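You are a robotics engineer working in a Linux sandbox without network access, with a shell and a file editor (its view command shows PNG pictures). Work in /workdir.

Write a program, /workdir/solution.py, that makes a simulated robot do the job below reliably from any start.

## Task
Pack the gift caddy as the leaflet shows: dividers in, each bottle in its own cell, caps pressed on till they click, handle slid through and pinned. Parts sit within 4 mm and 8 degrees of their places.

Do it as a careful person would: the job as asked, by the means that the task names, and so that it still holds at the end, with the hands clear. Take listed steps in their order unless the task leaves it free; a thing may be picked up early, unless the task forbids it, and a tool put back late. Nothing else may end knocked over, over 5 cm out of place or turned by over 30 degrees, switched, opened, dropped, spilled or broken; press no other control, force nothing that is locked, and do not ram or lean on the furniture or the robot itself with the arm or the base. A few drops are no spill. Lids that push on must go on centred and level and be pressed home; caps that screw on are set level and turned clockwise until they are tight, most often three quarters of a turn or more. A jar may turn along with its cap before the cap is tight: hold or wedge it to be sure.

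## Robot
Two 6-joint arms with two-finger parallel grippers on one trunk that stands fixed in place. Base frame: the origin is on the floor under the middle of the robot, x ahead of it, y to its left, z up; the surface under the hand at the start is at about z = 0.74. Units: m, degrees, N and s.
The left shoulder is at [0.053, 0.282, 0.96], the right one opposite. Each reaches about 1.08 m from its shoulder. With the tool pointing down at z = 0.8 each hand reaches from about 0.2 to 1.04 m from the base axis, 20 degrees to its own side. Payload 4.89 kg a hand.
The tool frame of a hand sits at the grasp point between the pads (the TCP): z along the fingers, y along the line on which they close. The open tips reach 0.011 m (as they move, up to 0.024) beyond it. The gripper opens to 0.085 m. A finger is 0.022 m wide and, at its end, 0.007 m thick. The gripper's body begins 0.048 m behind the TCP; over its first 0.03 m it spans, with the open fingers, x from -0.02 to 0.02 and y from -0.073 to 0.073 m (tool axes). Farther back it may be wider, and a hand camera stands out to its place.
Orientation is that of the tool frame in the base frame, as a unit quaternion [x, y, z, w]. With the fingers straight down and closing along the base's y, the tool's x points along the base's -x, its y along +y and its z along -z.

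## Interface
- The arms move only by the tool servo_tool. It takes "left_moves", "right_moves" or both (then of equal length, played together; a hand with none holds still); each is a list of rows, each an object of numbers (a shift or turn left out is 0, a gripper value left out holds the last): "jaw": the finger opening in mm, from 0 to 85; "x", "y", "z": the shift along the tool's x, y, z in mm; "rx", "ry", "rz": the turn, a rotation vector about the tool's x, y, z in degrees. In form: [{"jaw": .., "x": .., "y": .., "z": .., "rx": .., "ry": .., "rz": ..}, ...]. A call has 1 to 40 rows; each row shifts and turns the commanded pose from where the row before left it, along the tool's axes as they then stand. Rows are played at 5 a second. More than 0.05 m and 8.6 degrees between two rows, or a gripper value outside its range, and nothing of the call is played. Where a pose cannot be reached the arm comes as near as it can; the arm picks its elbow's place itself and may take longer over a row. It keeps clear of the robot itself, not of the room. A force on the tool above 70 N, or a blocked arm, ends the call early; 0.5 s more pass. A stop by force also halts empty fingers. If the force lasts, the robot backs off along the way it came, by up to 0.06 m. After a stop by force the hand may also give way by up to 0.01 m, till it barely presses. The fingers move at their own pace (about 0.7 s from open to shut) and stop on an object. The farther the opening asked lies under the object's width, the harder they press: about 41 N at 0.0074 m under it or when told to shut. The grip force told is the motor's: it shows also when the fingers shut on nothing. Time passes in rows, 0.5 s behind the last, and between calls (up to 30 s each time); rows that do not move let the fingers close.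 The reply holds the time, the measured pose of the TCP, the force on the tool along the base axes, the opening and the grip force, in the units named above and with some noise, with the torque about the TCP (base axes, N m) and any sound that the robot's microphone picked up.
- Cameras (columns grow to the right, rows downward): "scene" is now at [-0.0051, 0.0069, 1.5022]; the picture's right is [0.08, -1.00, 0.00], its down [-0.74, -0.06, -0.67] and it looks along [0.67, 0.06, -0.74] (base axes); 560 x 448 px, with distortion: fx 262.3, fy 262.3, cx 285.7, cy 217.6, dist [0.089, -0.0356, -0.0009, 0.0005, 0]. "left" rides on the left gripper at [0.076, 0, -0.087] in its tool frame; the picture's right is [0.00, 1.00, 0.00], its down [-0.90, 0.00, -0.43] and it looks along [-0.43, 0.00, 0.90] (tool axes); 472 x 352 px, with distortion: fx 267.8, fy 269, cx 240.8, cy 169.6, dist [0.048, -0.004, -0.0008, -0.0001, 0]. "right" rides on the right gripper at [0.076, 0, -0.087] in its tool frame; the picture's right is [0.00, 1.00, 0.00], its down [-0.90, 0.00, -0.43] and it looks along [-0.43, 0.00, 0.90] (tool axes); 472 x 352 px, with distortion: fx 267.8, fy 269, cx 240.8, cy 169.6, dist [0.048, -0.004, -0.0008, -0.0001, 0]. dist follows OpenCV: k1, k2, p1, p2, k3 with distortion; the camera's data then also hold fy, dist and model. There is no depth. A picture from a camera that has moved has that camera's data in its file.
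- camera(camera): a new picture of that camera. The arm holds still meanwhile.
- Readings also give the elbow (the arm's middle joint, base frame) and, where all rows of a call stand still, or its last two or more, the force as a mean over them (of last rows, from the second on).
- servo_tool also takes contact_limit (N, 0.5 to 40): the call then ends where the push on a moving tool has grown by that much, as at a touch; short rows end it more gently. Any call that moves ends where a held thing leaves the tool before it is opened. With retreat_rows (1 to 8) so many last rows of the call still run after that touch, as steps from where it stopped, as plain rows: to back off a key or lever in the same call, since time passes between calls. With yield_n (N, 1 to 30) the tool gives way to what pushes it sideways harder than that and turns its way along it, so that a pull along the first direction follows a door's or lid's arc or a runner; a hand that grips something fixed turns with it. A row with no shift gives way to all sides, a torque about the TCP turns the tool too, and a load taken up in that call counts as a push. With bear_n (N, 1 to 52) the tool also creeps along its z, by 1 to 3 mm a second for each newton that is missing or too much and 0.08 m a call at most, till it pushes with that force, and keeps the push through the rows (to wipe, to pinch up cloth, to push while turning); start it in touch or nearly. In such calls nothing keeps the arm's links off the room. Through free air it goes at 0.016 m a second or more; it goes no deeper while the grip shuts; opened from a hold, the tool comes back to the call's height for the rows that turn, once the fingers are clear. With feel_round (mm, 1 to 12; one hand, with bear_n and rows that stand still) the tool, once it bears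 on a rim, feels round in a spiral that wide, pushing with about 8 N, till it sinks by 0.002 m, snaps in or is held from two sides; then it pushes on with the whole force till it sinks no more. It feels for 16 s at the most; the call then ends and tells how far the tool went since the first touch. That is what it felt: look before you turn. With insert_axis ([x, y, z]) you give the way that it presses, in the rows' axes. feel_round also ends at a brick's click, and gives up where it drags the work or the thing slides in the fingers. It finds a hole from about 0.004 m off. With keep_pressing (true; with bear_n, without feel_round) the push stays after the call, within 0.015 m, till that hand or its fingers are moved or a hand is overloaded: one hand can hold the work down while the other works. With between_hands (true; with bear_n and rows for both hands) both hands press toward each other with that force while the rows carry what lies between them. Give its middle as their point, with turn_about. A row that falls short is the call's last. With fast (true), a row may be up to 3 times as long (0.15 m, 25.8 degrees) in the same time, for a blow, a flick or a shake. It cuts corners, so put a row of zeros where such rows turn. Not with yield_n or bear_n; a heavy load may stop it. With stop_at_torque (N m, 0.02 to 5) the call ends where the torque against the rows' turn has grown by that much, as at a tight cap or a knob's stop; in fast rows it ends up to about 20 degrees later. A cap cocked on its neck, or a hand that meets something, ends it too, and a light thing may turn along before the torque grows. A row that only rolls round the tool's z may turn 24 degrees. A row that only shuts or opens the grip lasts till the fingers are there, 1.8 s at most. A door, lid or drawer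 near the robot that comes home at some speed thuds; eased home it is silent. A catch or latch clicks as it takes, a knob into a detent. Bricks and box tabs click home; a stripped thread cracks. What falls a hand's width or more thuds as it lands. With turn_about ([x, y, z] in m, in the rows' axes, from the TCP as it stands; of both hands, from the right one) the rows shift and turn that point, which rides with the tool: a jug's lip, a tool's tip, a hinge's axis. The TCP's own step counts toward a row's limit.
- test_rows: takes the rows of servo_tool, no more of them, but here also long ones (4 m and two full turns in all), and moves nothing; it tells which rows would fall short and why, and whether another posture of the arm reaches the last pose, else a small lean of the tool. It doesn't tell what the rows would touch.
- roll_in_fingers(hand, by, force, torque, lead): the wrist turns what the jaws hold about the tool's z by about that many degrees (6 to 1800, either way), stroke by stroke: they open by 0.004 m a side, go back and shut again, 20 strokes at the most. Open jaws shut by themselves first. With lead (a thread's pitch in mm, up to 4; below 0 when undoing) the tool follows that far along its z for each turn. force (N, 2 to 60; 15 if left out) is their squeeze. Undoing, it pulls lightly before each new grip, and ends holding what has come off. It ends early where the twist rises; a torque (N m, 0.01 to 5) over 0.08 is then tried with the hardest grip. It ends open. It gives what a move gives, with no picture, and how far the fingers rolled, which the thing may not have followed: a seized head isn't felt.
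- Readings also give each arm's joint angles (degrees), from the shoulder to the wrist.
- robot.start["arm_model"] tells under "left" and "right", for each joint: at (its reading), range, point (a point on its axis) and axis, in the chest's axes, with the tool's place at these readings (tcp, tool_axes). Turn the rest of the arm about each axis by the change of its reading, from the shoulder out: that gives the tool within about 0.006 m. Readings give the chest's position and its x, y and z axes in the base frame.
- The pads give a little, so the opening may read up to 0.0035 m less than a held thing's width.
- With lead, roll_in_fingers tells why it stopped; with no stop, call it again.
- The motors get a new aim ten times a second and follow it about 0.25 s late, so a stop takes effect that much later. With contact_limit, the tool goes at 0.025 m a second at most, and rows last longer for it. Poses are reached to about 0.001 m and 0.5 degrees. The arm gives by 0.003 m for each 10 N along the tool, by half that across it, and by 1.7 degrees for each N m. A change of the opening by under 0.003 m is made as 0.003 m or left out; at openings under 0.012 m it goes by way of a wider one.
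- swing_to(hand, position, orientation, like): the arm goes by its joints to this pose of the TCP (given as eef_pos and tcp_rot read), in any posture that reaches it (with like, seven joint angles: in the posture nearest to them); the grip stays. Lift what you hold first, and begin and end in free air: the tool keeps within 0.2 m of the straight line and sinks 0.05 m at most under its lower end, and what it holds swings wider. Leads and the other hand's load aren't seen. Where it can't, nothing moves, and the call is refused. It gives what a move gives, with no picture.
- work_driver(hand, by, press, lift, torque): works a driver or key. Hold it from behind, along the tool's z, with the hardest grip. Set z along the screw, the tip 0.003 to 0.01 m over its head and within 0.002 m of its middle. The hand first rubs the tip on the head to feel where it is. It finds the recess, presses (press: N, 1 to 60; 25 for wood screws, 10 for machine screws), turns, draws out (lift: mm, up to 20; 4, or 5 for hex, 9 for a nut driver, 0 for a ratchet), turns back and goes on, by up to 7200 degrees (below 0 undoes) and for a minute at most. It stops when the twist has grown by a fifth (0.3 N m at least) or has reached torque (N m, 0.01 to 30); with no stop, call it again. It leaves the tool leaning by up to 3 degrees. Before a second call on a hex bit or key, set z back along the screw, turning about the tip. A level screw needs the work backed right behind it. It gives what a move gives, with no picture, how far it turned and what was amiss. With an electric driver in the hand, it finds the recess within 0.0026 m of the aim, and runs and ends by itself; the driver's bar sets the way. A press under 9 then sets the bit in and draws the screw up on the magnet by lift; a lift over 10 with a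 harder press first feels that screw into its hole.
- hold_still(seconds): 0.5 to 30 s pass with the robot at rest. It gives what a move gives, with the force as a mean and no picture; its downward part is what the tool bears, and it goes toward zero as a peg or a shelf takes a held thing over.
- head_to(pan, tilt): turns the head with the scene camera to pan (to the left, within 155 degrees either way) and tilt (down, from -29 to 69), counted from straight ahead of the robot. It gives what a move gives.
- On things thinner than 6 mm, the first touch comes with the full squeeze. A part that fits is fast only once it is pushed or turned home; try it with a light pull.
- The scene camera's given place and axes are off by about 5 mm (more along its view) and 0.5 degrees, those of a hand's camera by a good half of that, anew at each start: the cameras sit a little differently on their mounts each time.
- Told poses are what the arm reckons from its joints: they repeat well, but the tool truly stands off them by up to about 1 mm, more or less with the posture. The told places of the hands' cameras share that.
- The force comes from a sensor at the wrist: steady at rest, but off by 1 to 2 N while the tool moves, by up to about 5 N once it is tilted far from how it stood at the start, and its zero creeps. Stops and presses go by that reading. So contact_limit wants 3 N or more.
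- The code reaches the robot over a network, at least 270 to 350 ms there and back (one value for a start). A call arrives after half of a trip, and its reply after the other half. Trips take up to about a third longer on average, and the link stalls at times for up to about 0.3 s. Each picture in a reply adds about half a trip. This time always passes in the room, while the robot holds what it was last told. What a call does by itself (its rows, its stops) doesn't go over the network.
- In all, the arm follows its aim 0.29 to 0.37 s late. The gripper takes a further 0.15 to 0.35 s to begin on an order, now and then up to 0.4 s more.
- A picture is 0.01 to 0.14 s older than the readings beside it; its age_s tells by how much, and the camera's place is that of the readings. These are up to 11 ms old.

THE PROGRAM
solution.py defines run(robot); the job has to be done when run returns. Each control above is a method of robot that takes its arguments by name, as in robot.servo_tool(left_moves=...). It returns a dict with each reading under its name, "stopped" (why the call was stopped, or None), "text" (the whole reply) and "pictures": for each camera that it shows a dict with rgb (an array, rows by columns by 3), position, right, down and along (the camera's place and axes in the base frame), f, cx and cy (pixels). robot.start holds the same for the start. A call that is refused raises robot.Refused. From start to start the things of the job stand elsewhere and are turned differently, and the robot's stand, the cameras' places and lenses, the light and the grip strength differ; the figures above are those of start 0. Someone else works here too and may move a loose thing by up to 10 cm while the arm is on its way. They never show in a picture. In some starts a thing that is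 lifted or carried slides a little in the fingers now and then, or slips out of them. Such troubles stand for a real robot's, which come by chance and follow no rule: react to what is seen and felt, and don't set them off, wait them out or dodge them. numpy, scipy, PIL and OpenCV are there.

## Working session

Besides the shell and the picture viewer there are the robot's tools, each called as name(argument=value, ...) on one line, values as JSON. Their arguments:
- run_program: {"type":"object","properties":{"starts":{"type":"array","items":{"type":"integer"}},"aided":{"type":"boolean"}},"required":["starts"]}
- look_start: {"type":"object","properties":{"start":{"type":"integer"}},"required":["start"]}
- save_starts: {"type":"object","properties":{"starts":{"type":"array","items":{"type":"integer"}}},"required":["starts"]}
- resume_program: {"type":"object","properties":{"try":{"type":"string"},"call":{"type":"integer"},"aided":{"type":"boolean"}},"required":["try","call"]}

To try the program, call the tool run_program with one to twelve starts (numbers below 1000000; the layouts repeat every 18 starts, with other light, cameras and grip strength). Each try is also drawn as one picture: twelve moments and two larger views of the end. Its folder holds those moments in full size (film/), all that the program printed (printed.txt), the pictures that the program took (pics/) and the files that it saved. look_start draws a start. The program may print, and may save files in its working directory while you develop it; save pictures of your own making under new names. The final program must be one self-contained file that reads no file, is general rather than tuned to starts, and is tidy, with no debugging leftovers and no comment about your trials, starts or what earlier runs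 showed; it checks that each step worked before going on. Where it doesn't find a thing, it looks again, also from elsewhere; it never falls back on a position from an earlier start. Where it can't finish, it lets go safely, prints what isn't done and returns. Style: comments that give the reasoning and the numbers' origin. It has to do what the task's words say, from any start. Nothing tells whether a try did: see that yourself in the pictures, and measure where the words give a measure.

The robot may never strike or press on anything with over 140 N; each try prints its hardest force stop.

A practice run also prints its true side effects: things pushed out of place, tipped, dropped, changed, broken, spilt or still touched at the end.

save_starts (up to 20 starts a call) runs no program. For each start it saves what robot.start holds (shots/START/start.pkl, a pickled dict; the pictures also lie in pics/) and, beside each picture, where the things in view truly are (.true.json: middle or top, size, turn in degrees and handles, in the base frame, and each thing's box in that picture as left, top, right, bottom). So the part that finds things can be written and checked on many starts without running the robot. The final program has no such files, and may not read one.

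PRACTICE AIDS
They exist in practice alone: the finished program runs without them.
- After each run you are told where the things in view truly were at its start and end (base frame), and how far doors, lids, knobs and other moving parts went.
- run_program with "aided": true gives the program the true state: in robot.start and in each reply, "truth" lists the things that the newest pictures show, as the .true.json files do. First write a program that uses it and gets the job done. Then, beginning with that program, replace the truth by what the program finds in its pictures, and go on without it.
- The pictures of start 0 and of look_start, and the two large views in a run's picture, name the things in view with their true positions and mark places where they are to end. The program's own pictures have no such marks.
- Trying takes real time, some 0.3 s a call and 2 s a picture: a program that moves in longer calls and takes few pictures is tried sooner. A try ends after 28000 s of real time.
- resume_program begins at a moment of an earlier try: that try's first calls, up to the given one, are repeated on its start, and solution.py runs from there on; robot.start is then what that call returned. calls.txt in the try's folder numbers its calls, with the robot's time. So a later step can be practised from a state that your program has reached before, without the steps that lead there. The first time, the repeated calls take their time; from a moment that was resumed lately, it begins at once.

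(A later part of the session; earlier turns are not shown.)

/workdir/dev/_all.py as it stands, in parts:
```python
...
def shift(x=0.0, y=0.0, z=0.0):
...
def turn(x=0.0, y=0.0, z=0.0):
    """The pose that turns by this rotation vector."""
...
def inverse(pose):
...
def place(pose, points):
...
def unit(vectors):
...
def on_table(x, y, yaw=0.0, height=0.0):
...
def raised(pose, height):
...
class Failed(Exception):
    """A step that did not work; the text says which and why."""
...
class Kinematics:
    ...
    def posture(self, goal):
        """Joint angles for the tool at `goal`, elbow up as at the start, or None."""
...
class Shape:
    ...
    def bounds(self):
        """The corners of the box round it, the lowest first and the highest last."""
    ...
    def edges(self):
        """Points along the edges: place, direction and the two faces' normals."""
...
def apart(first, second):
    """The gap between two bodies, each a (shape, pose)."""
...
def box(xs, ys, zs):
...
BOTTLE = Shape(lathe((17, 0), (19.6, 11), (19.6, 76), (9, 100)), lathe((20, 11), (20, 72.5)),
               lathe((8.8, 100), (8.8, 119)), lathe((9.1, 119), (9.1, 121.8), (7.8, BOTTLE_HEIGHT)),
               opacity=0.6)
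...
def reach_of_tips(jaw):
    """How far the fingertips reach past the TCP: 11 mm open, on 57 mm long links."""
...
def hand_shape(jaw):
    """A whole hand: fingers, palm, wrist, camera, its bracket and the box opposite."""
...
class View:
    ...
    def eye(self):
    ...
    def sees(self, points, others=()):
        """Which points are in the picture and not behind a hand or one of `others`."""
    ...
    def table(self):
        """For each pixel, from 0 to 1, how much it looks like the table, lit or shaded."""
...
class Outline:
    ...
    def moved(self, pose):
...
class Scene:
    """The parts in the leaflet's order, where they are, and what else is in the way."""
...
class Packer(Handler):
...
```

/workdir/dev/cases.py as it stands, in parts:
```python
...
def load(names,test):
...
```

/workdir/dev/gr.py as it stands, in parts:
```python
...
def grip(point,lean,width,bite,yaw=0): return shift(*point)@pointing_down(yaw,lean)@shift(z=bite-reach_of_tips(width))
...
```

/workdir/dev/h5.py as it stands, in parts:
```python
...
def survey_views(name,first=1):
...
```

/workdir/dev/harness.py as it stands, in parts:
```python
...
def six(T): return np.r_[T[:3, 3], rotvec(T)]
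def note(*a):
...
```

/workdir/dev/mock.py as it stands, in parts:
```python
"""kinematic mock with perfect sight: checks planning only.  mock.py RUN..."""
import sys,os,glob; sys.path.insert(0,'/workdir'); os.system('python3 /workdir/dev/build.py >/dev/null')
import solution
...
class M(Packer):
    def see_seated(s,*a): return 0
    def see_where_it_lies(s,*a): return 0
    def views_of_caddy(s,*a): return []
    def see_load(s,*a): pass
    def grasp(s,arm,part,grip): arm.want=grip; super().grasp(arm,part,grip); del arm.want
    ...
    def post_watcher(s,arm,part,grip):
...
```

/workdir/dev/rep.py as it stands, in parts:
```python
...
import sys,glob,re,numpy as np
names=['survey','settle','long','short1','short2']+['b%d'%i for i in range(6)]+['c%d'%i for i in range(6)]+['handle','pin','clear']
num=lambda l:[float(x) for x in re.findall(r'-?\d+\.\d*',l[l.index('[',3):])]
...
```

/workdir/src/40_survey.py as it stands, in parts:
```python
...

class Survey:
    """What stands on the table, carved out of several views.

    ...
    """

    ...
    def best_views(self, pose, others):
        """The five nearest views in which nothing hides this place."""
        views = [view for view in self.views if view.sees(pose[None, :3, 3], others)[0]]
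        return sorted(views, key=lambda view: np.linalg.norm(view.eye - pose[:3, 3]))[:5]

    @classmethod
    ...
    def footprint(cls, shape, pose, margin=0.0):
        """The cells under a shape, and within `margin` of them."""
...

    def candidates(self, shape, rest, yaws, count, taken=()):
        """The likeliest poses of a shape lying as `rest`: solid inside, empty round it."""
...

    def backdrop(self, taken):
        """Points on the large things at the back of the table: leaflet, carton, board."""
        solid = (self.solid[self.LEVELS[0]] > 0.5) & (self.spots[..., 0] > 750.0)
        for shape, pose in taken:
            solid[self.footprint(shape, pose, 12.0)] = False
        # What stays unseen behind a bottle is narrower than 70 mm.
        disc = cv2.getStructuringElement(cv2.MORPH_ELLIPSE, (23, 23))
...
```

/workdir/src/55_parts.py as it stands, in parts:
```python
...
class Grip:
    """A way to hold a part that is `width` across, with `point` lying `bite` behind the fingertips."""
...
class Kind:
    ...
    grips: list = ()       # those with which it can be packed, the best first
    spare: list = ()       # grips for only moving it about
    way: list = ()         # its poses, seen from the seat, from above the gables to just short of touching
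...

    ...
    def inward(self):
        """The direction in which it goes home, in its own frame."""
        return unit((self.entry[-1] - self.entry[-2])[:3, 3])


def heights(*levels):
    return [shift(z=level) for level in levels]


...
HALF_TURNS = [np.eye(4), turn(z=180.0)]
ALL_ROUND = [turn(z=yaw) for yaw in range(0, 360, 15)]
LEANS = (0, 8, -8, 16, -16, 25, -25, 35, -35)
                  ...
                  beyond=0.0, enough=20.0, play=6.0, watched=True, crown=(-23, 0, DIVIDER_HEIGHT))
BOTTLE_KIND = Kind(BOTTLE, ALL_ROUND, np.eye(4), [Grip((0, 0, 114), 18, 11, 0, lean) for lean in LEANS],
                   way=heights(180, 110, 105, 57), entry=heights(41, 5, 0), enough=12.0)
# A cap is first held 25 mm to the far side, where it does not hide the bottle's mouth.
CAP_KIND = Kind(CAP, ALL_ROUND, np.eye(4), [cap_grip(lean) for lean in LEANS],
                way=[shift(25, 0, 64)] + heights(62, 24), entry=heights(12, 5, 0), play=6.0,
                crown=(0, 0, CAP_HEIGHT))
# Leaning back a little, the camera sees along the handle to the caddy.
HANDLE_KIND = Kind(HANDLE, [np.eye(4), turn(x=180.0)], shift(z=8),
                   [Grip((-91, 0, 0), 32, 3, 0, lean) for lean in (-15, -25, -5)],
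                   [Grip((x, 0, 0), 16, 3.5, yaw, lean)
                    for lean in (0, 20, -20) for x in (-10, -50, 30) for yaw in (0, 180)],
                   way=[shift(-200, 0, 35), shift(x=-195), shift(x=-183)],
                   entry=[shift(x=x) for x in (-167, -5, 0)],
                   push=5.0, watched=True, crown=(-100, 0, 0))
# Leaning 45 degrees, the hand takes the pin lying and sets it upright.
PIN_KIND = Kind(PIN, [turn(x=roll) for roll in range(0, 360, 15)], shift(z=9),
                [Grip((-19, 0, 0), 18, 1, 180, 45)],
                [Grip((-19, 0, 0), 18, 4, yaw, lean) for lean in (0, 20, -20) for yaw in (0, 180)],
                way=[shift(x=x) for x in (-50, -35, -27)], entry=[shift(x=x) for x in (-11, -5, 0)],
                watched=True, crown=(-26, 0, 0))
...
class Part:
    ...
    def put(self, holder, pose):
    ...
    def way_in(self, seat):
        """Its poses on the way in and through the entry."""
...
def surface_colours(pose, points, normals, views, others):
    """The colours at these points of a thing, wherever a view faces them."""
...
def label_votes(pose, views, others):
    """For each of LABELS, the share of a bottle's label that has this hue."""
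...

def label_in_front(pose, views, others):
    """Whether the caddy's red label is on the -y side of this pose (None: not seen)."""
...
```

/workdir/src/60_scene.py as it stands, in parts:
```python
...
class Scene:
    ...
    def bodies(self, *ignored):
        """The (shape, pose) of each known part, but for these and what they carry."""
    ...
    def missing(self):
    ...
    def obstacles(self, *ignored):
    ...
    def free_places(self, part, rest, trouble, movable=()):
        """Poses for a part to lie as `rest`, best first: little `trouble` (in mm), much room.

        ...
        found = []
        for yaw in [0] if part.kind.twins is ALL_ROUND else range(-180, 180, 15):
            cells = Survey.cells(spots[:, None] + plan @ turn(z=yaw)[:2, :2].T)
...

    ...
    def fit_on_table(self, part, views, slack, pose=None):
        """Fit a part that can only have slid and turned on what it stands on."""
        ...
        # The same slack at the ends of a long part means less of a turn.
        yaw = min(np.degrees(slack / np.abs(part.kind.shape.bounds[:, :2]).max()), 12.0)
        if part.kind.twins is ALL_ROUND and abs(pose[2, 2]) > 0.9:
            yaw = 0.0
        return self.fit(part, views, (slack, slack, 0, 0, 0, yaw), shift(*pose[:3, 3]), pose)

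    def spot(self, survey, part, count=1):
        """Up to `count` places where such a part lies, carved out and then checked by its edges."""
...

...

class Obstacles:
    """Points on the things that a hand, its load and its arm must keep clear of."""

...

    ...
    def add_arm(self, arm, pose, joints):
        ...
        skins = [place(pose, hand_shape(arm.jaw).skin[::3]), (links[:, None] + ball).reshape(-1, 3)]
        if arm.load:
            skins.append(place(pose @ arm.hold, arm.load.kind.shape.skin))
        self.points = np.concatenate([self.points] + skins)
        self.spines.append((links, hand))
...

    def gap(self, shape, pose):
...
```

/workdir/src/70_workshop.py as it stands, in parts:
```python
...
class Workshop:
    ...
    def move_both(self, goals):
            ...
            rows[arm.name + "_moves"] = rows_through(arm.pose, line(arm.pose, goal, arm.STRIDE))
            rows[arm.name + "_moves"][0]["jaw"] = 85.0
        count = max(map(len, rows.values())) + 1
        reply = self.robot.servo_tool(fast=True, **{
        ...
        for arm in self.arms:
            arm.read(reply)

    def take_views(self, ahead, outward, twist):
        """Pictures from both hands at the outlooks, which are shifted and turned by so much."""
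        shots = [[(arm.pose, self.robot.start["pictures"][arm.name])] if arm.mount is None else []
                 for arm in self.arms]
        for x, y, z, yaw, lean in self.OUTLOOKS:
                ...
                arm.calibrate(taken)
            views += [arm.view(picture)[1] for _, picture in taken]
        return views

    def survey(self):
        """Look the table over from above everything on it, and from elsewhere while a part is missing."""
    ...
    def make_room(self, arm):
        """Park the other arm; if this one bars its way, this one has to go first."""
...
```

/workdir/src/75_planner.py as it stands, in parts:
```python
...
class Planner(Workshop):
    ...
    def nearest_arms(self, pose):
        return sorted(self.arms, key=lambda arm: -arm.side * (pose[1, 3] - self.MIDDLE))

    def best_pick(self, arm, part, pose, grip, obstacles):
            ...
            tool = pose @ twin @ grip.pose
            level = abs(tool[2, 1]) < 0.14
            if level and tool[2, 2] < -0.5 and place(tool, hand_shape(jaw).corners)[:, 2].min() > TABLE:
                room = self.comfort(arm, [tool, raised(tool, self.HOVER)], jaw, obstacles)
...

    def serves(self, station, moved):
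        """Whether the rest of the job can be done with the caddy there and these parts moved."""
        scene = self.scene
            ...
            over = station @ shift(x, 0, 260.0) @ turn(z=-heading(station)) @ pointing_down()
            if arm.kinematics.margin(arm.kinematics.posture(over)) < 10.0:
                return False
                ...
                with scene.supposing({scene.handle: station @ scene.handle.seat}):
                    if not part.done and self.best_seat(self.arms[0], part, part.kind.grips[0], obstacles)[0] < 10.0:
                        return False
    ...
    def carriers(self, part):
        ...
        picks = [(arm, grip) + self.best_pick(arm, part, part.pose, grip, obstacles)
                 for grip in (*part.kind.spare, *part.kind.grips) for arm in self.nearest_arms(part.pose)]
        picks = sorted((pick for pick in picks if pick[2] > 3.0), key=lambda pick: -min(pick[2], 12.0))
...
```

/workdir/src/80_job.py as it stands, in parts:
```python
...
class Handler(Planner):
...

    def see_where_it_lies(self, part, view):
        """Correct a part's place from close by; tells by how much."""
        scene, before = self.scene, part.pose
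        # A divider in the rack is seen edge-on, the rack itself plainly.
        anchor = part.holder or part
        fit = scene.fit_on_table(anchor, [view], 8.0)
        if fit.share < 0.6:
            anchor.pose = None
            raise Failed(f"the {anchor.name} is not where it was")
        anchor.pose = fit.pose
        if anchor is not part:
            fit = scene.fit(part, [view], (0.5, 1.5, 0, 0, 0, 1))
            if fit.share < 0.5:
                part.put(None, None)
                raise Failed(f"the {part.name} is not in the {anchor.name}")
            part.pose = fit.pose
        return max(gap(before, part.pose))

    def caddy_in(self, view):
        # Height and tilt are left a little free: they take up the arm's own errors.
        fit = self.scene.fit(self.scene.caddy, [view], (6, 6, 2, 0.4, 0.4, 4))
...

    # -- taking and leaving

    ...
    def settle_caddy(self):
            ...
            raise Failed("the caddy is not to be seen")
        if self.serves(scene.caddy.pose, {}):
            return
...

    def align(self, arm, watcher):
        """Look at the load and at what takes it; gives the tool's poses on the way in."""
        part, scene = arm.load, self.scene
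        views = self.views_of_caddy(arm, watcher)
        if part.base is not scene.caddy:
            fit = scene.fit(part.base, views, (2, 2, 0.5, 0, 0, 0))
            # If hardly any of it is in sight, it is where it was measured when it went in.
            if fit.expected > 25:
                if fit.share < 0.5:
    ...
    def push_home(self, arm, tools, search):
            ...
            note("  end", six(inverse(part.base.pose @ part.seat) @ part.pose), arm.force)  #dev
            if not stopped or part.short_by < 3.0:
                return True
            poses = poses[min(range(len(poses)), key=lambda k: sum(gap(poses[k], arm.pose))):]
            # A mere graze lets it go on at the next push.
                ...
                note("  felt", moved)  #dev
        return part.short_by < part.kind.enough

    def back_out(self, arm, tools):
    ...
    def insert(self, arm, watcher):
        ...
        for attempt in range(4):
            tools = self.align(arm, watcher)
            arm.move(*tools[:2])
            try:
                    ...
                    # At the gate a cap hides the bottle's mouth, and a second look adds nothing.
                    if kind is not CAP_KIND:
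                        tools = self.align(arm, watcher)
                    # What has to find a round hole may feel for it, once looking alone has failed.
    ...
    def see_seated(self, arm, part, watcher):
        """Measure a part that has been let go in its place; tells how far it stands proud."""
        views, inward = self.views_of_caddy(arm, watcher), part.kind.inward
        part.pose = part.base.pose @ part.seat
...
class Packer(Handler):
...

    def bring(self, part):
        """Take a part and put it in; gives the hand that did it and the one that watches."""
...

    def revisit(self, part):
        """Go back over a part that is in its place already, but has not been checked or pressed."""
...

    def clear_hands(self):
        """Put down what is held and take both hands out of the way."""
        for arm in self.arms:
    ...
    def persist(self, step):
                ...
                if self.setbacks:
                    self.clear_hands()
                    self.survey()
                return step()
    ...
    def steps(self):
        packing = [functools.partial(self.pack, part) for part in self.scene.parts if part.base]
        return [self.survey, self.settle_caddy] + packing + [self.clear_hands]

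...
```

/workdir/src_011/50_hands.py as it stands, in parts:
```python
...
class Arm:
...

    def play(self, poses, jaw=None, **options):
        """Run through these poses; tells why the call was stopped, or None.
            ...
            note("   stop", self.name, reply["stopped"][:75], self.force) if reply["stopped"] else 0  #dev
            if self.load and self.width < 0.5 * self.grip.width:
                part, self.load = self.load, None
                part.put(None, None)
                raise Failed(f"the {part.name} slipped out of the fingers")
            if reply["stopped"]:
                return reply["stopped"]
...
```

View /workdir/pics/a.png

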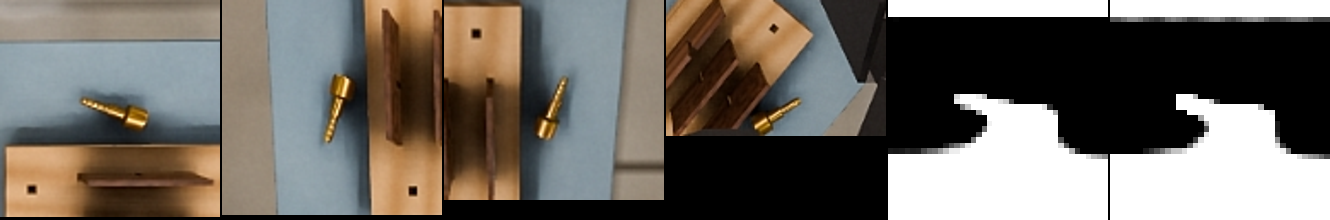

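```bash
cd /workdir && cp -r src src_015 && cat > /tmp/ed1.py <<'E'
import re
def sub(f,a,b):
    p='/workdir/src/'+f; s=open(p).read(); assert s.count(a)==1,(f,a,s.count(a)); open(p,'w').write(s.replace(a,b))
def between(f,a,b,new):
    p='/workdir/src/'+f; s=open(p).read(); i=s.index(a); j=s.index(b,i) if b else len(s); open(p,'w').write(s[:i]+new+s[j:])
E
cp /tmp/ed1.py dev/ed.py; cat > /tmp/e.py <<'E'
import sys; sys.path.insert(0,'/workdir/dev'); from ed import *
between('40_survey.py','    def candidates','    def backdrop','''    def known(self, taken, margin):
        """The cells under the things that are known, and within `margin` of them."""
        return np.any([np.zeros(self.SIZE, bool)] + [self.footprint(*body, margin) for body in taken], axis=0)

    def top(self, taken):
        """The cells that are table top: seen bare, or under or just behind a known thing."""
        bare = (self.solid[self.LEVELS[0]] < 0.5) | self.known(taken, 9.0)
        return ndimage.binary_fill_holes(ndimage.binary_opening(bare, iterations=3))

    def candidates(self, shape, rest, yaws, taken):
        """(score, place) for a shape lying as `rest`, the likeliest first: solid inside, empty round it."""
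        corners = place(rest, shape.corners)
        half = int(np.hypot(*corners[:, :2].T).max() / self.CELL) + 6
        patch = self.CELL * (np.moveaxis(np.indices((2 * half + 1,) * 2), 0, -1) - half)
        # A known thing, with the shade at its foot, counts neither for nor against.
        unknown, masks = ~self.known(taken, 9.0), []
        for level in self.LEVELS:
            points = np.dstack([patch, np.full(patch.shape[:2], level)]).reshape(-1, 3)
            distance = shape.distance(place(inverse(rest), points)).reshape(patch.shape[:2])
            inside = ndimage.binary_fill_holes(distance < 0.0)
            if inside.any():
                ring = ~inside & (distance > 3.0) & (distance < 12.0)
                masks.append((self.solid[level] * unknown, np.float32(inside / inside.sum() - ring / ring.sum())))
        best, best_yaw = np.full(self.SIZE, -1.0), np.zeros(self.SIZE)
        for yaw in yaws:
            spin = cv2.getRotationMatrix2D((half, half), yaw, 1.0)
            score = np.mean([cv2.filter2D(solid, -1, cv2.warpAffine(kernel, spin, kernel.shape))
                             for solid, kernel in masks], axis=0)
            best_yaw[score > best] = yaw
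            best = np.maximum(best, score)
        peaks = np.argwhere((best == ndimage.maximum_filter(best, 7)) & (best > 0.15) & ~self.known(taken, 3.0))
        return [(best[cell], on_table(*self.spots[cell], best_yaw[cell]))
                for cell in sorted(map(tuple, peaks), key=lambda cell: -best[cell])]

''')
between('40_survey.py','    def top','    def known','')
sub('40_survey.py','''        solid = (self.solid[self.LEVELS[0]] > 0.5) & (self.spots[..., 0] > 750.0)
        for shape, pose in taken:
            solid[self.footprint(shape, pose, 12.0)] = False
''','''        solid = (self.solid[self.LEVELS[0]] > 0.5) & (self.spots[..., 0] > 750.0) & ~self.known(taken, 12.0)
''')
between('60_scene.py','    def spot','class Obstacles','''    def fit_in_seat(self, part, views):
        """Fit a part in its place, where it may stand proud.

        Given much slack, a single picture lets it drift along the line of sight,
        so the farther fit has to be plainly better.
        """
        seat, reach = part.base.pose @ part.seat, (part.kind.enough / 2.0 + 2.0) * part.kind.inward
        near = self.fit(part, views, (2, 2, 2, 0, 0, 0), pose=seat)
        far = self.fit(part, views, np.r_[2.0 + np.abs(reach), 0, 0, 0], pose=seat @ shift(*-reach))
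        return far if far.share > near.share + 0.2 / len(views) ** 2 else near

    def spot(self, survey, part, count=1, rest=None):
        """Up to `count` places where such a part lies, carved out and then checked by its edges."""
        shape, found = part.kind.shape, []
        rest = part.kind.rest if rest is None else rest
        turns = part.kind.twins is not ALL_ROUND or rest[2, 2] < 0.5
        candidates = survey.candidates(shape, rest, range(0, 360, 6) if turns else [0], self.bodies())
        for number, (score, pose) in enumerate(candidates[:count + 24]):
            if len(found) >= count and number >= count + 3:
                break
            views = survey.best_views(pose @ rest, self.bodies())
            fit = max((self.fit_on_table(part, views, 9.0, pose @ twin @ rest) for twin in HALF_TURNS[:1 + turns]),
                      key=lambda fit: fit.share)
            note("  spot", part.name, round(score, 2), round(fit.share, 2), fit.count, fit.pose[:2, 3])  #dev
            # Clutter finds up to 0.65 of the edges and carves poorly; the part itself finds 0.7 and more.
            worth = fit.share + score / 4.0
            if worth > 0.8 and all(apart((shape, other), (shape, fit.pose)) > 0.0 for _, other in found):
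                found.append((worth, fit.pose))
        return [pose for _, pose in sorted(found, key=lambda find: -find[0])[:count]]

    def identify(self, survey):
        """Forget the parts that are no longer where they were, and search for all that are missing."""
        for part in self.parts:
            if part.holder is self.rack:
                part.put(None, None)
            elif part.holder is None and part.pose is not None:
                fit = self.fit_on_table(part, survey.best_views(part.pose, self.bodies(part)), 4.0)
                part.pose = fit.pose if fit.share > 0.6 else None
        if self.caddy.pose is None:
            for pose in self.spot(survey, self.caddy):
                front = label_in_front(pose, survey.views, self.bodies())
                if front is not None:
                    self.caddy.pose = pose if front else pose @ turn(z=180.0)
        # A part that got lost on its way in may have dropped into its place.
        for part in self.missing():
            if part.tried and part.base.pose is not None:
                seat = part.base.pose @ part.seat
                fit = self.fit_in_seat(part, nearest_views(survey.views, seat, 8))
                if fit.share > 0.62:
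                    part.put(part.base, fit.pose)
        self.read_rack(survey)
        self.find_bottles(survey, BOTTLE_KIND.rest)
        for kind in (HANDLE_KIND, CAP_KIND, PIN_KIND):
            lost = [part for part in self.parts if part.kind is kind and part.local is None]
            if lost:
                for part, pose in zip(lost, self.spot(survey, lost[0], len(lost))):
                    part.pose = pose
        self.find_bottles(survey, BOTTLE_LYING)

    def read_rack(self, survey):
        """The dividers stand in the rack 35 mm apart and 6 mm up."""
        if self.rack.pose is None:
            self.rack.pose = next(iter(self.spot(survey, self.rack)), None)
        if self.rack.pose is not None:
            slots = [self.rack.pose @ shift(0, y, 6) for y in (35, 0, -35)]
            for divider in self.dividers:
                for number, slot in enumerate(slots):
                    if divider.local is None and stands_dark(divider.kind.shape, slot, survey.views):
                        divider.put(self.rack, slots.pop(number))

    def find_bottles(self, survey, rest):
        lost = [bottle for bottle in self.bottles if bottle.local is None]
        if lost:
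            poses = self.spot(survey, lost[0], len(lost), rest)
            wanted = [self.bottles.index(bottle) for bottle in lost]
            votes = np.array([label_votes(pose, survey.views, self.bodies() + [
                (BOTTLE, other) for other in poses if other is not pose]) for pose in poses]).reshape(-1, 6)
            note(votes)  #dev
            for row, column in zip(*linear_sum_assignment(-votes[:, wanted])):
                if votes[row, wanted[column]] > 0.15:
                    lost[column].pose = poses[row]


''')
sub('40_survey.py','''        views = [view for view in self.views if view.sees(pose[None, :3, 3], others)[0]]
        return sorted(views, key=lambda view: np.linalg.norm(view.eye - pose[:3, 3]))[:5]
''','''        return nearest_views([view for view in self.views if view.sees(pose[None, :3, 3], others)[0]], pose, 5)
''')
sub('40_survey.py','class Survey:','''def nearest_views(views, pose, count):
    return sorted(views, key=lambda view: np.linalg.norm(view.eye - pose[:3, 3]))[:count]


class Survey:''')
sub('55_parts.py','def label_in_front','''def stands_dark(shape, pose, views):
    """Whether a divider stands at this pose; by its edges alone, an empty slot would pass."""
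    end = shape.corners[:, 0].max() - 4.0
    points = np.array(box(np.linspace(-end, end, 24), (-2, 2), range(34, 48, 3)))
    colours = surface_colours(pose, points, unit(points * (0, 1, 0)), views, [])
    # Its dark wood has a green value of 50 at most, the rack and the table one of 130 and more.
    # A short divider covers two thirds of the long one's points.
    return np.sum(colours[:, 1] < 90.0) > 0.85 * len(colours)


def label_in_front''')
sub('55_parts.py','''BOTTLE_KIND = Kind(BOTTLE, ALL_ROUND, np.eye(4), [Grip((0, 0, 114), 18, 11, 0, lean) for lean in LEANS],
                   way=heights(180, 110, 105, 57), entry=heights(41, 5, 0), enough=12.0)
''','''# A bottle that has fallen over is stood up by its body, with the hand leaning 45 degrees.
BOTTLE_KIND = Kind(BOTTLE, ALL_ROUND, np.eye(4), [Grip((0, 0, 114), 18, 11, 0, lean) for lean in LEANS],
                   [Grip((0, 0, 58), 40, 12, 0, lean) for lean in (45, -45)],
                   way=heights(180, 110, 105, 57), entry=heights(41, 5, 0), enough=12.0)
BOTTLE_LYING = shift(-48, 0, 20) @ turn(y=90)
''')
sub('55_parts.py','''# Leaning back a little, the camera sees along the handle to the caddy.
''','''# Leaning back a little, the camera sees along the handle to the caddy.  In both gables and
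# the hand at once the handle may bind; with 5 mm of its tip in the far one, it can be let go
# and pushed on.  The full caddy (13 N) would tip at 7 N.
''')
sub('55_parts.py','''                   push=5.0, watched''','''                   enough=27.0, push=5.0, watched''')
sub('55_parts.py','''# Leaning 45 degrees, the hand takes the pin lying and sets it upright.
''','''# Leaning 45 degrees, the hand takes the pin lying and sets it upright.  Close beside
# something, it can still be taken by its ends.
''')
sub('55_parts.py','''[Grip((-19, 0, 0), 18, 4, yaw, lean) for lean in (0, 20, -20) for yaw in (0, 180)],''','''[Grip((-19, 0, 0), 18, 4, yaw, lean) for lean in (0, 20, -20) for yaw in (0, 180)]
                + [Grip((0, 0, 0), 52, 5, yaw) for yaw in (-90, 90)],''')

# hands: slip check on every reading
sub('50_hands.py','''            if self.load and self.width < 0.5 * self.grip.width:
                part, self.load = self.load, None
                part.put(None, None)
                raise Failed(f"the {part.name} slipped out of the fingers")
''','''            self.check_load()
''')
sub('50_hands.py','''    def play(self''','''    def check_load(self):
        if self.load and self.width < 0.5 * self.grip.width:
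            part, self.load = self.load, None
            part.put(None, None)
            raise Failed(f"the {part.name} slipped out of the fingers")

    def play(self''')
sub('70_workshop.py','''            rows[arm.name + "_moves"][0]["jaw"] = 85.0
''','''            if not arm.load:
                rows[arm.name + "_moves"][0]["jaw"] = 85.0
''')
sub('70_workshop.py','''            arm.read(reply)
''','''            arm.read(reply)
        for arm in self.arms:
            arm.check_load()
        if reply["stopped"]:
            raise Failed(f"the hands were stopped: {reply['stopped']}")
''')
sub('70_workshop.py','''            views += [arm.view(picture)[1] for _, picture in taken]
''','''            for tool, view in (arm.view(picture) for _, picture in taken):
                if arm.load:
                    view.hands.append((arm.load.kind.shape, tool @ arm.hold))
                views.append(view)
''')
sub('75_planner.py','''        return sorted(self.arms, key=lambda arm: -arm.side * (pose[1, 3] - self.MIDDLE))''',
'''        return sorted((arm for arm in self.arms if not arm.load),
                      key=lambda arm: -arm.side * (pose[1, 3] - self.MIDDLE))''')
sub('75_planner.py','''    def serves(self, station, moved):
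        """Whether the rest of the job can be done with the caddy there and these parts moved."""''','''    def serves(self, station, moved, spare=10.0):
        """Whether the rest of the job can be done with the caddy there and these parts moved."""''')
sub('75_planner.py','posture(over)) < 10.0','posture(over)) < spare')
sub('75_planner.py','obstacles)[0] < 10.0','obstacles)[0] < spare')

# job
between('80_job.py','    def see_where_it_lies','    def views_of_caddy','''    def see_where_it_lies(self, part, view):
        """Correct a part's place from close by; tells by how much."""
        before = part.pose
        # A divider in the rack is seen edge-on, the rack itself plainly.
        anchor = part.holder or part
        fit = self.scene.fit_on_table(anchor, [view], 8.0)
        if fit.share < 0.6:
            anchor.pose = None
            raise Failed(f"the {anchor.name} is not where it was")
        anchor.pose = fit.pose
        if anchor is not part:
            part.pose = self.scene.fit(part, [view], (0.5, 1.5, 0, 0, 0, 1)).pose
        return max(gap(before, part.pose))

    def caddy_in(self, view, slack):
        # Height and tilt are left a little free: they take up the arm's own errors.
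        fit = self.scene.fit(self.scene.caddy, [view], (slack, slack, slack / 3, 0.4, 0.4, slack / 1.5))
        return fit.pose if fit.share > 0.55 else None

''')
between('80_job.py','    def views_of_caddy','    # -- taking and leaving','''    def views_of_caddy(self, arm, watcher, slack=6.0):
        """A picture from each hand; the caddy in both ties the second to the first."""
        views = [arm.look()]
        pose = self.caddy_in(views[0], slack)
        if pose is None:
            raise Failed("the caddy is not where it was")
        self.scene.caddy.pose = pose
        if watcher:
            view = watcher.look()
            view.hands.append((hand_shape(arm.jaw), arm.pose))
            seen = self.caddy_in(view, 6.0)
            if seen is not None:
                view.pose = pose @ inverse(seen) @ view.pose
                views.append(view)
        return views

    def see_load(self, arm, views):
        """Measure how the part sits in the fingers: it can shift and swing only between the pads."""
        part, pads = arm.load, arm.pose @ shift(z=reach_of_tips(arm.jaw) - 8.0)
        give, slide = 1.0 if len(views) > 1 else 0.3, 6.0 + 3.0 * self.setbacks
        near = self.scene.fit(part, views, (give, 0.3, give, 0.15, 0.15, 0.15), pads)
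        # A slide in the fingers is believed only if it fits plainly better.
        far = self.scene.fit(part, views, (slide / 2, 0.3, slide, 0.3, slide, 0.3), pads, raised(part.pose, -3.0))
        fit = far if far.share > near.share + 0.2 / len(views) else near
        if fit.share < 0.5:
            raise Failed(f"the {part.name} has shifted in the fingers")
        part.pose = fit.pose
        note("    hold vs grip", six(arm.hold @ arm.grip.pose))  #dev

''')
sub('80_job.py','''        if self.serves(scene.caddy.pose, {}):''','''        if self.serves(scene.caddy.pose, {}, 6.0):''')
sub('80_job.py','''    def align(self, arm, watcher):''','''    def align(self, arm, watcher, slack):''')
sub('80_job.py','''        views = self.views_of_caddy(arm, watcher)
        if part.base is not''','''        views = self.views_of_caddy(arm, watcher, slack)
        if part.base is not''')
sub('80_job.py','''            tools = self.align(arm, watcher)
            arm.move''','''            tools = self.align(arm, watcher, 6.0)
            arm.move''')
sub('80_job.py','''                    if kind is not CAP_KIND:
                        tools = self.align(arm, watcher)''','''                    # For the others it shows little of the caddy, which is given little slack.
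                    if kind is not CAP_KIND:
                        tools = self.align(arm, watcher, 2.0)''')
sub('80_job.py','''            if not stopped or part.short_by < 3.0:
                return True
''','''            if not stopped or part.short_by < 3.0:
                break
''')
sub('80_job.py','''        return part.short_by < part.kind.enough
''','''        # Far beyond its seat, it has gone past the hole.
        return -8.0 < part.short_by < part.kind.enough
''')
between('80_job.py','        views, inward = self.views_of_caddy','            part.put(None, None)','''        views = self.views_of_caddy(arm, watcher)
        fit = self.scene.fit_in_seat(part, views)
        # A bottle's neck alone, among the others, finds the fewest edges.
        if fit.share < (0.5 if part.kind is BOTTLE_KIND else 0.6):
''')
between('80_job.py','    def bring','    def revisit','''    def fetch(self, part):
        """Take a part so that it can be packed, moving it or the caddy first if need be."""
        plan = self.plan(part, part.pose)
        if plan is None:
            # The full caddy weighs 13 N and is hard to hold, so it is moved only at need.
            if self.roomiest_seat(part)[0] <= 2.0:
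                self.settle_caddy()
            if self.plan(part, part.pose) is None:
                self.relocate(part, lambda pose: self.plan(part, pose, 6.0))
            plan = self.plan(part, part.pose)
        if plan is None:
            raise Failed(f"no hand can pack the {part.name}")
        arm, grip, part.pose, part.seat = plan
        self.grasp(arm, part, grip)
        part.tried = True

    def reconsider(self, arm):
        """Find the way in anew for a part that was kept in the hand through a setback."""
        part = arm.load
        if self.best_seat(arm, part, arm.grip, self.scene.obstacles(part))[0] <= 2.0:
            self.settle_caddy()
        room, seat = self.best_seat(arm, part, arm.grip, self.scene.obstacles(part))
        if room <= 2.0:
            raise Failed(f"the hand has no room to put the {part.name} in")
        part.seat = seat
        self.make_room(arm)

    def bring(self, part):
        """Put a part in; gives the hand that did it and the one that watches."""
        if part.holder in self.arms:
            self.reconsider(part.holder)
        else:
            self.fetch(part)
        arm = part.holder
        self.travel(arm, part.way_in(part.seat)[0] @ inverse(arm.hold))
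        watcher = self.post_watcher(arm, part, arm.grip)
        self.insert(arm, watcher)
        return arm, watcher

''')
sub('80_job.py','''    def clear_hands(self):
        """Put down what is held and take both hands out of the way."""''','''    def clear_hands(self, keep=()):
        """Put down what is held, but for the parts to `keep`, and take both hands out of the way."""''')
sub('80_job.py','''            if arm.load:
                self.make_room(arm)
                self.set_aside''','''            if arm.load and arm.load not in keep:
                self.make_room(arm)
                self.set_aside''')
sub('80_job.py','''                    self.clear_hands()
                    self.survey()''','''                    # A divider would not stand on the table.
                    self.clear_hands(keep=self.scene.dividers)
                    self.survey()''')
sub('80_job.py','''        return [self.survey, self.settle_caddy] + packing + [self.clear_hands]''',
'''        # If the caddy has been moved meanwhile, it is best carried back before the bottles are in.
        return [self.survey, self.settle_caddy, *packing[:3], self.settle_caddy, *packing[3:], self.clear_hands]''')
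E
python3 /tmp/e.py && python3 dev/build.py && cat dev/build.py dev/resume.py dev/mock.py
```

```text
2034 lines
import glob,sys,re
src=''.join(open(f).read() for f in sorted(glob.glob('/workdir/src/*.py')))
if 'final' in sys.argv: src=''.join(l for l in src.splitlines(True) if not l.rstrip().endswith('#dev'))
else: src+=open('/workdir/dev/harness.py').read()+''.join(open(f).read() for f in sys.argv[1:])
open('/workdir/solution.py','w').write(src); compile(src,'solution.py','exec'); print(len(src.splitlines()),'lines')
"""resume.py RUN STEP : build solution.py so that it goes on from that checkpoint"""
import sys,glob,pickle,base64,zlib,subprocess,re
run,step=sys.argv[1],int(sys.argv[2]); d=f'/workdir/runs/{run}'
f=glob.glob(f'{d}/state{step:02d}_call*.pkl')[0]; call=int(re.search(r'call(\d+)',f).group(1))
log=pickle.load(open(d+'/log.pkl','rb')); base=log[0][1].get('base',0)
start={k:v for k,v in log[0][2].items() if k not in('pictures','truth')}
last={k:v for k,v in [r for n,kw,r in log[:call-base+1] if 'left_eef_pos' in r][-1].items() if k not in('pictures','truth')}
blob=base64.b64encode(zlib.compress(pickle.dumps((start,last,pickle.load(open(f,'rb')))))).decode()
open('/workdir/dev/_resume.py','w').write(f'''
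import zlib
def _run(robot):
    start,last,state=pickle.loads(zlib.decompress(base64.b64decode("{blob}")))
    robot.start=dict(start,**{{k:v for k,v in last.items()}}); DEV['log'][0]=('start',dict(base={call}),robot.start); DEV['calls']={call}
    packer=Packer(robot); restore(packer,state)
    DEV['step']={step}-1
    for step in packer.steps()[{step}:]:
        checkpoint(packer); packer.persist(step)
''')
subprocess.run(['python3','/workdir/dev/build.py','/workdir/dev/_resume.py']+sys.argv[3:]); print('resume',run,'call',call)
"""kinematic mock with perfect sight: checks planning only.  mock.py RUN..."""
import sys,os,glob; sys.path.insert(0,'/workdir'); os.system('python3 /workdir/dev/build.py >/dev/null')
import solution
from solution import *
V='-v' in sys.argv
solution.note=(lambda *a:print(*a)) if V else (lambda *a:LOG.append(' '.join(map(str,a))))
LOG=[]
class Robot:
    class Refused(Exception): pass
    def __init__(s,start): s.start=start; s.t=0
    def servo_tool(s,**kw):
        r=dict(stopped=None,text='',heard='snap'); n=0
        for a in s.arms:
            T,j,w=a.pose,a.joints,a.width
            for row in kw.get(a.name+'_moves',[]):
                six_=[row.get(k,0) for k in('x','y','z','rx','ry','rz')]; m=3 if kw.get('fast') else 1
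                assert np.linalg.norm(six_[:3])<=50*m and np.linalg.norm(six_[3:])<=8.6*m,row
                T=T@nudge(six_); j=a.kinematics.solve(T,j); n+=1
                assert j is not None and a.kinematics.margin(j)>-6,('reach',j)
                if 'jaw' in row: w=row['jaw'] if row['jaw'] else (a.want.width if hasattr(a,'want') else 0)
            J=np.zeros(7); J[a.kinematics.used]=j
            r.update({a.name+'_eef_pos':T[:3,3]/1000,a.name+'_tcp_rot':Rotation.from_matrix(T[:3,:3]).as_quat(),a.name+'_joint angles':J,a.name+'_grip_width':w/1000,a.name+'_wrist_force':[0,0,0]})
        s.t+=n/5+1
        return r
class M(Packer):
    def see_seated(s,*a): return 0
    def see_where_it_lies(s,*a): return 0
    def views_of_caddy(s,*a): return []
    def see_load(s,*a): pass
    def grasp(s,arm,part,grip): arm.want=grip; super().grasp(arm,part,grip); del arm.want
    def persist(s,step): return step()
    def post_watcher(s,arm,part,grip):
        w=super().post_watcher(arm,part,grip)
        if w is None and part.kind.watched: s.blind.append(part.name)
        return w
Arm.look=lambda s:None
Scene.fit=lambda s,part,*a,**k:type('F',(),dict(pose=part.pose,share=1,expected=99))
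def setup(name):
    d=f'/workdir/runs/{name}'; start=pickle.load(open(d+'/log.pkl','rb'))[0][2]
    st=pickle.load(open(glob.glob(d+'/state01*')[0],'rb')); R=Robot(start); P=M(R); R.arms=P.arms; P.blind=[]
    if 'packed' in st['parts'][0]:
        st['parts']=[dict(local=p['pose'],holder=None) for p in st['parts']]
        for k in (2,3,4): st['parts'][k]=dict(local=inverse(st['parts'][1]['local'])@st['parts'][k]['local'],holder=1)
    restore(P,st); P.move_both([P.parking(a) for a in P.arms]); return P
if __name__=='__main__':
  for name in [a for a in sys.argv[1:] if a!='-v']:
    P=setup(name); t=time.time(); LOG.clear(); res='ok'; c0=P.scene.caddy.pose; ts=[]
    try:
        for n,step in list(enumerate(P.steps()))[1:]: t1=time.time(); step(); ts.append(time.time()-t1)
    except (Failed,AssertionError) as e: res=f'FAIL step {n}: {e!r}'[:120]+' | '+(LOG or [''])[-1]
    c=P.scene.caddy.pose
    print(name,res,'| caddy',c0[:2,3].round(),round(heading(c0)),'->',c[:2,3].round(),round(heading(c)),'moved',[l.split()[1] for l in LOG if l.startswith('reloc')],'blind',P.blind,f'cpu {time.time()-t:.0f} ({max(ts or [0]):.0f}) sim {P.robot.t:.0f}',flush=True)
```

```bash
cd /workdir && cat > /tmp/e.py <<'E'
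import sys; sys.path.insert(0,'/workdir/dev'); from ed import *
sub('55_parts.py','''BOTTLE_KIND = Kind(BOTTLE, ALL_ROUND, np.eye(4), [Grip((0, 0, 114), 18, 11, 0, lean) for lean in LEANS],
                   [Grip((0, 0, 58), 40, 12, 0, lean) for lean in (45, -45)],
''','''NECK_GRIPS = [Grip((0, 0, 114), 18, 11, 0, lean) for lean in LEANS]
BOTTLE_KIND = Kind(BOTTLE, ALL_ROUND, np.eye(4), NECK_GRIPS,
                   NECK_GRIPS + [Grip((0, 0, 58), 40, 12, 0, lean) for lean in (45, -45)],
''')
sub('55_parts.py','# grips for only moving it about','# those for moving it about, if they are others')
sub('75_planner.py','for grip in (*part.kind.spare, *part.kind.grips) for','for grip in part.kind.spare or part.kind.grips for')
sub('75_planner.py','''            level = abs(tool[2, 1]) < 0.14
            if level and tool[2, 2] < -0.5 and place''','''            # The jaws close within 8 degrees of level, and the fingers lean 50 at most.
            handy = abs(tool[2, 1]) < 0.14 and tool[2, 2] < -0.65
            if handy and place''')
E
python3 /tmp/e.py && python3 dev/build.py; cat dev/lib.py | head -20; cat > dev/k7.py <<'E'
from h5 import *
import glob,collections
R=collections.defaultdict(list)
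def scene_at(n,step):
    st=pickle.load(open(glob.glob(f'/workdir/runs/{n}/state{step:02d}*')[0],'rb')); S=Scene()
    for p,v in zip(S.parts,st['parts']): p.local=v['local']; p.seat=v['seat']; p.holder=None if v['holder'] is None else S.parts[v['holder']]
    return S
jobs=[(f'015_start{n}',1,1) for n in (18,19,25,28,30,31,33,41)]+[('015_start18',106,5),('015_start28',181,9),('015_start33',136,6),('015_start30',336,17),('015_start19',397,17),('015_start41',552,17),('015_start35',405,18),('015_start25',391,18)]
for n,k,step in jobs:
    V,_=survey_views(n,k); S=scene_at(n,step); S.caddy.pose=S.fit_on_table(S.caddy,nearest_views(V,S.caddy.pose,5),4.0).pose
    for p in S.parts[2:]:
        there=p.holder is p.base or (p is S.handle and n[-2:] in('19','41') and step==17)
        if not there and not(p.base is S.caddy or p.base.holder is S.caddy): continue
        f=S.fit_in_seat(p,nearest_views(V,p.base.pose@p.seat,8))
        R[p.name.split()[-1] if 'divider' not in p.name else p.name,there].append(f.share)
        if p is S.handle and there: print(n,'handle',round(f.share,2),(inverse(p.base.pose@p.seat)@f.pose)[:3,3].round(1))
for k,v in sorted(R.items()): print(k,len(v),np.percentile(v,[0,10,50,90,100]).round(2))
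E
cd dev; (OMP_NUM_THREADS=1 python3 k7.py > /tmp/k7.txt 2>&1 &) ; OMP_NUM_THREADS=1 timeout 560 python3 idt.py 015_start35 015_start41 015_start21 015_start25 015_start18 014_start20 014_start32; cat /tmp/k7.txt
```

```text
2036 lines
import glob,pickle,sys,time
src=''.join(open(f).read() for f in sorted(glob.glob('/workdir/src/*.py')))
open('/workdir/dev/_all.py','w').write(src)
sys.path.insert(0,'/workdir/dev')
from _all import *
from PIL import Image, ImageDraw
np.set_printoptions(suppress=True,linewidth=200,precision=2)
def tcp_of(r,h):
    T=shift(*np.multiply(r[h+'_eef_pos'],1000)); T[:3,:3]=Rotation.from_quat(r[h+'_tcp_rot']).as_matrix(); return T
def six(T): return np.r_[T[:3,3],rotvec(T)]
def tile(ims,out,cols):
    ims=[Image.fromarray(i) if isinstance(i,np.ndarray) else i for i in ims]
    rows=[ims[i:i+cols] for i in range(0,len(ims),cols)]
    W=Image.new('RGB',(max(sum(i.width+3 for i in r) for r in rows),sum(max(i.height for i in r)+3 for r in rows)))
    y=0
    for r in rows:
        x=0
        for i in r: W.paste(i,(x,y)); x+=i.width+3
        y+=max(i.height for i in r)+3
    W.save(out)
015_start35 missing [] maxdiff [999] 35s
015_start41 missing [] maxdiff [999] 28s
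015_start21 missing [] maxdiff [0.4] 28s
015_start25 missing [] maxdiff [0.6] 26s
015_start18 missing [] maxdiff [0.5] 27s
014_start20 missing [] maxdiff [0.3] 26s
014_start32 missing [] maxdiff [0.7] 25s
015_start19 handle 0.91 [-13.2  -0.1   0.6]
015_start41 handle 0.87 [-6.1  0.5 -1.2]
015_start35 handle 0.88 [-0.9  0.2  1.3]
015_start25 handle 0.88 [-0.7  0.2 -0.1]
('bottle', False) 61 [0.3  0.36 0.43 0.5  0.54]
('bottle', True) 35 [0.44 0.64 0.81 0.89 0.92]
('cap', False) 5 [0.4  0.42 0.48 0.56 0.59]
('cap', True) 30 [0.6  0.7  0.94 0.97 0.98]
('handle', False) 12 [0.3  0.32 0.37 0.43 0.45]
('handle', True) 4 [0.87 0.87 0.88 0.9  0.91]
('long divider', False) 8 [0.42 0.43 0.56 0.65 0.69]
('long divider', True) 8 [0.28 0.35 0.56 0.72 0.75]
('pin', False) 2 [0.14 0.16 0.24 0.32 0.34]
('short divider', False) 16 [0.24 0.32 0.42 0.53 0.57]
('short divider', True) 16 [0.4  0.51 0.71 0.96 0.99]
```

```bash
cd /workdir/dev && cat > k8.py <<'E'
from h5 import *
import glob,collections
exec(open('k7.py').read().split('jobs=')[0].split('R=coll')[1].split('\n',1)[1])
def dark(shape,pose,views,others):
    end = shape.corners[:, 0].max() - 4.0
    points = np.array(box(np.linspace(-end, end, 24), (-2, 2), range(34, 48, 3)))
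    c = surface_colours(pose, points, unit(points * (0, 1, 0)), views, others)
    return f'{np.mean(c[:,1]<90):.2f},{np.mean(c[:,1]<60):.2f}/{np.median(c[:,1]):.0f}'
for n,k,step in [(f'015_start{n}',1,1) for n in (18,19,25,28,30,31,33,41)]+[('015_start18',106,5),('014_start23',107,5)]:
    V,_=survey_views(n,k); S=scene_at(n,step)
    print(n[-2:],step,*[dark(p.kind.shape,S.caddy.pose@p.seat,V,[S.caddy.body]) for p in S.dividers],flush=True)
E
python3 k8.py
```

```text
18 1 0.74,0.33/72 0.99,0.61/55 0.63,0.43/67
19 1 0.68,0.35/73 0.90,0.42/66 0.26,0.07/107
25 1 1.00,0.97/33 0.52,0.18/88 1.00,0.71/52
28 1 0.95,0.43/65 0.54,0.17/87 0.64,0.33/79
30 1 0.44,0.23/96 0.49,0.17/90 0.59,0.24/75
31 1 0.99,0.88/42 0.64,0.28/78 0.65,0.22/80
33 1 0.37,0.23/114 0.55,0.22/87 0.61,0.24/82
41 1 0.72,0.32/70 0.07,0.01/149 0.68,0.32/78
18 5 1.00,0.95/9 0.97,0.97/9 1.00,0.96/9
23 5 1.00,0.97/7 1.00,0.96/13 0.98,0.96/11
```

```bash
cd /workdir && cat > /tmp/e.py <<'E'
import sys; sys.path.insert(0,'/workdir/dev'); from ed import *
sub('60_scene.py','''        self.read_rack(survey)
        self.find_bottles(survey, BOTTLE_KIND.rest)
''','''        self.find_bottles(survey, BOTTLE_KIND.rest)
''')
sub('60_scene.py','''        # A part that got lost on its way in''','''        self.read_rack(survey)
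        # A part that got lost on its way in''')
sub('60_scene.py','''            for divider in self.dividers:
                for number''','''            # If only one short divider is there, it is the one whose turn has not yet come.
            for divider in self.dividers[:1] + self.dividers[:0:-1]:
                for number''')
E
python3 /tmp/e.py; sed -i "s/^names=\['survey','settle','long','short1','short2'\]/names=['survey','settle','long','short1','short2','settle2']/" dev/rep.py
sed -i 's/P.move_both(\[P.parking(a) for a in P.arms\]); return P/P.move_both([P.parking(a) for a in P.arms]); return P/' dev/mock.py
python3 dev/build.py; OMP_NUM_THREADS=1 python3 dev/mock.py 015_start21 015_start28 2>&1 | cut -c1-250
```

```text
2037 lines
015_start21 ok | caddy [747. 221.] -101 -> [625. -45.] -30 moved ['green', 'red', 'caddy'] blind [] cpu 88 (18) sim 711
015_start28 ok | caddy [764.  52.] -100 -> [700.  60.] -90 moved ['white', 'caddy', 'handle'] blind [] cpu 57 (10) sim 704
```

```bash
cd /workdir && cat > dev/exp_lie.py <<'E'

_steps = Packer.steps
def _lay(self, part):
    if self.setbacks: return
    x0, y0 = part.pose[:2, 3]
    self.relocate(part, lambda pose: True, itertools.islice(self.scene.free_places(part, BOTTLE_LYING, lambda x, y, yaw: math.hypot(x - x0, y - y0)), 600))
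    part.put(None, None)
def steps(self):
    s = _steps(self); b = self.scene.bottles
    return s[:6] + [functools.partial(_lay, self, b[0]), s[6], functools.partial(_lay, self, b[1]), s[7]]
Packer.steps = steps
E
sed -i 's/for yaw in \[0\] if part.kind.twins is ALL_ROUND else range(-180, 180, 15):/for yaw in range(-180, 180, 15) if part.kind.has_heading(rest) else [0]:/' src/60_scene.py
cat > /tmp/e.py <<'E'
import sys; sys.path.insert(0,'/workdir/dev'); from ed import *
sub('55_parts.py','''        return unit((self.entry[-1] - self.entry[-2])[:3, 3])
''','''        return unit((self.entry[-1] - self.entry[-2])[:3, 3])

    def has_heading(self, pose):
        """Whether a turn on the table would show: on a round thing that stands, it does not."""
        return self.twins is not ALL_ROUND or abs(pose[2, 2]) < 0.9
''')
sub('60_scene.py','''        yaw = min(np.degrees(slack / np.abs(part.kind.shape.bounds[:, :2]).max()), 12.0)
        if part.kind.twins is ALL_ROUND and abs(pose[2, 2]) > 0.9:
            yaw = 0.0
''','''        yaw = min(np.degrees(slack / np.abs(part.kind.shape.bounds[:, :2]).max()), 12.0) * part.kind.has_heading(pose)
''')
sub('60_scene.py','''        turns = part.kind.twins is not ALL_ROUND or rest[2, 2] < 0.5
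''','''        turns = part.kind.has_heading(rest)
''')
sub('55_parts.py','''abs(pose[2, 2]) < 0.9''','''bool(abs(pose[2, 2]) < 0.9)''')
E
python3 /tmp/e.py; python3 dev/resume.py 015_start21 2 dev/exp_lie.py
```

```text
2059 lines
resume 015_start21 call 59
```

resume_program(try="015_start21", call=59)

```text
start 21: the program ran to its end; ended at 669 s after 308 calls; force stops 0; side effects: none; picture: runs/016_start21/film.png
truly, at the start (base frame, m): gift caddy middle [0.747, 0.221, 0.825], turned -101.0 degrees; long divider middle [0.644, 0.481, 0.771], turned -78.0 degrees; short divider middle [0.61, 0.473, 0.771], turned -78.0 degrees; short divider middle [0.575, 0.466, 0.771], turned -78.0 degrees; purple soy miniature middle [0.617, 0.18, 0.802], turned 108.0 degrees; red chilli oil miniature middle [0.716, -0.115, 0.802], turned -83.0 degrees; yellow sesame oil miniature middle [0.914, -0.117, 0.802], turned -38.0 degrees; blue vinegar miniature middle [0.644, 0.05, 0.802], turned -172.0 degrees; green pepper oil miniature middle [0.598, -0.129, 0.802], turned 124.0 degrees; white rice wine miniature middle [0.542, 0.065, 0.802], turned -82.0 degrees; caddy handle middle [0.748, 0.516, 0.748], turned -103.0 degrees; handle pin middle [0.621, 0.29, 0.749], turned -94.0 degrees; gift cap middle [0.672, -0.187, 0.75], turned 140.0 degrees; gift cap middle [0.721, -0.199, 0.75], turned 61.0 degrees; gift cap middle [0.667, -0.242, 0.75], turned -19.0 degrees; gift cap middle [0.78, -0.02, 0.75], turned -129.0 degrees
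truly, at the end (base frame, m): gift caddy middle [0.596, -0.098, 0.825], turned -31.0 degrees; long divider middle [0.811, 0.388, 0.742], turned 74.0 degrees; short divider middle [0.61, 0.473, 0.771], turned -78.0 degrees; short divider middle [0.575, 0.466, 0.771], turned -78.0 degrees; purple soy miniature middle [0.617, 0.18, 0.802], turned 108.0 degrees; red chilli oil miniature middle [0.746, -0.119, 0.802], turned -83.0 degrees; yellow sesame oil miniature middle [0.914, -0.117, 0.802], turned -38.0 degrees; blue vinegar miniature middle [0.644, 0.05, 0.802], turned -172.0 degrees; green pepper oil miniature middle [0.58, -0.24, 0.802], turned 123.0 degrees; white rice wine miniature middle [0.542, 0.065, 0.802], turned -82.0 degrees; caddy handle middle [0.748, 0.516, 0.748], turned -103.0 degrees; handle pin middle [0.621, 0.29, 0.749], turned -94.0 degrees; gift cap middle [0.672, -0.187, 0.75], turned 140.0 degrees; gift cap middle [0.721, -0.199, 0.75], turned 61.0 degrees; gift cap middle [0.667, -0.242, 0.75], turned -19.0 degrees; gift cap middle [0.78, -0.02, 0.75], turned -129.0 degrees
Setback: the caddy is not where it was.
Setback: the long divider slipped out of the fingers.
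Setback: the long divider is not to be seen.
Setback: the long divider is not to be seen.
Setback: the long divider is not to be seen.
Setback: the long divider is not to be seen.
EXC Failed('a step failed 6 times') call 367
```

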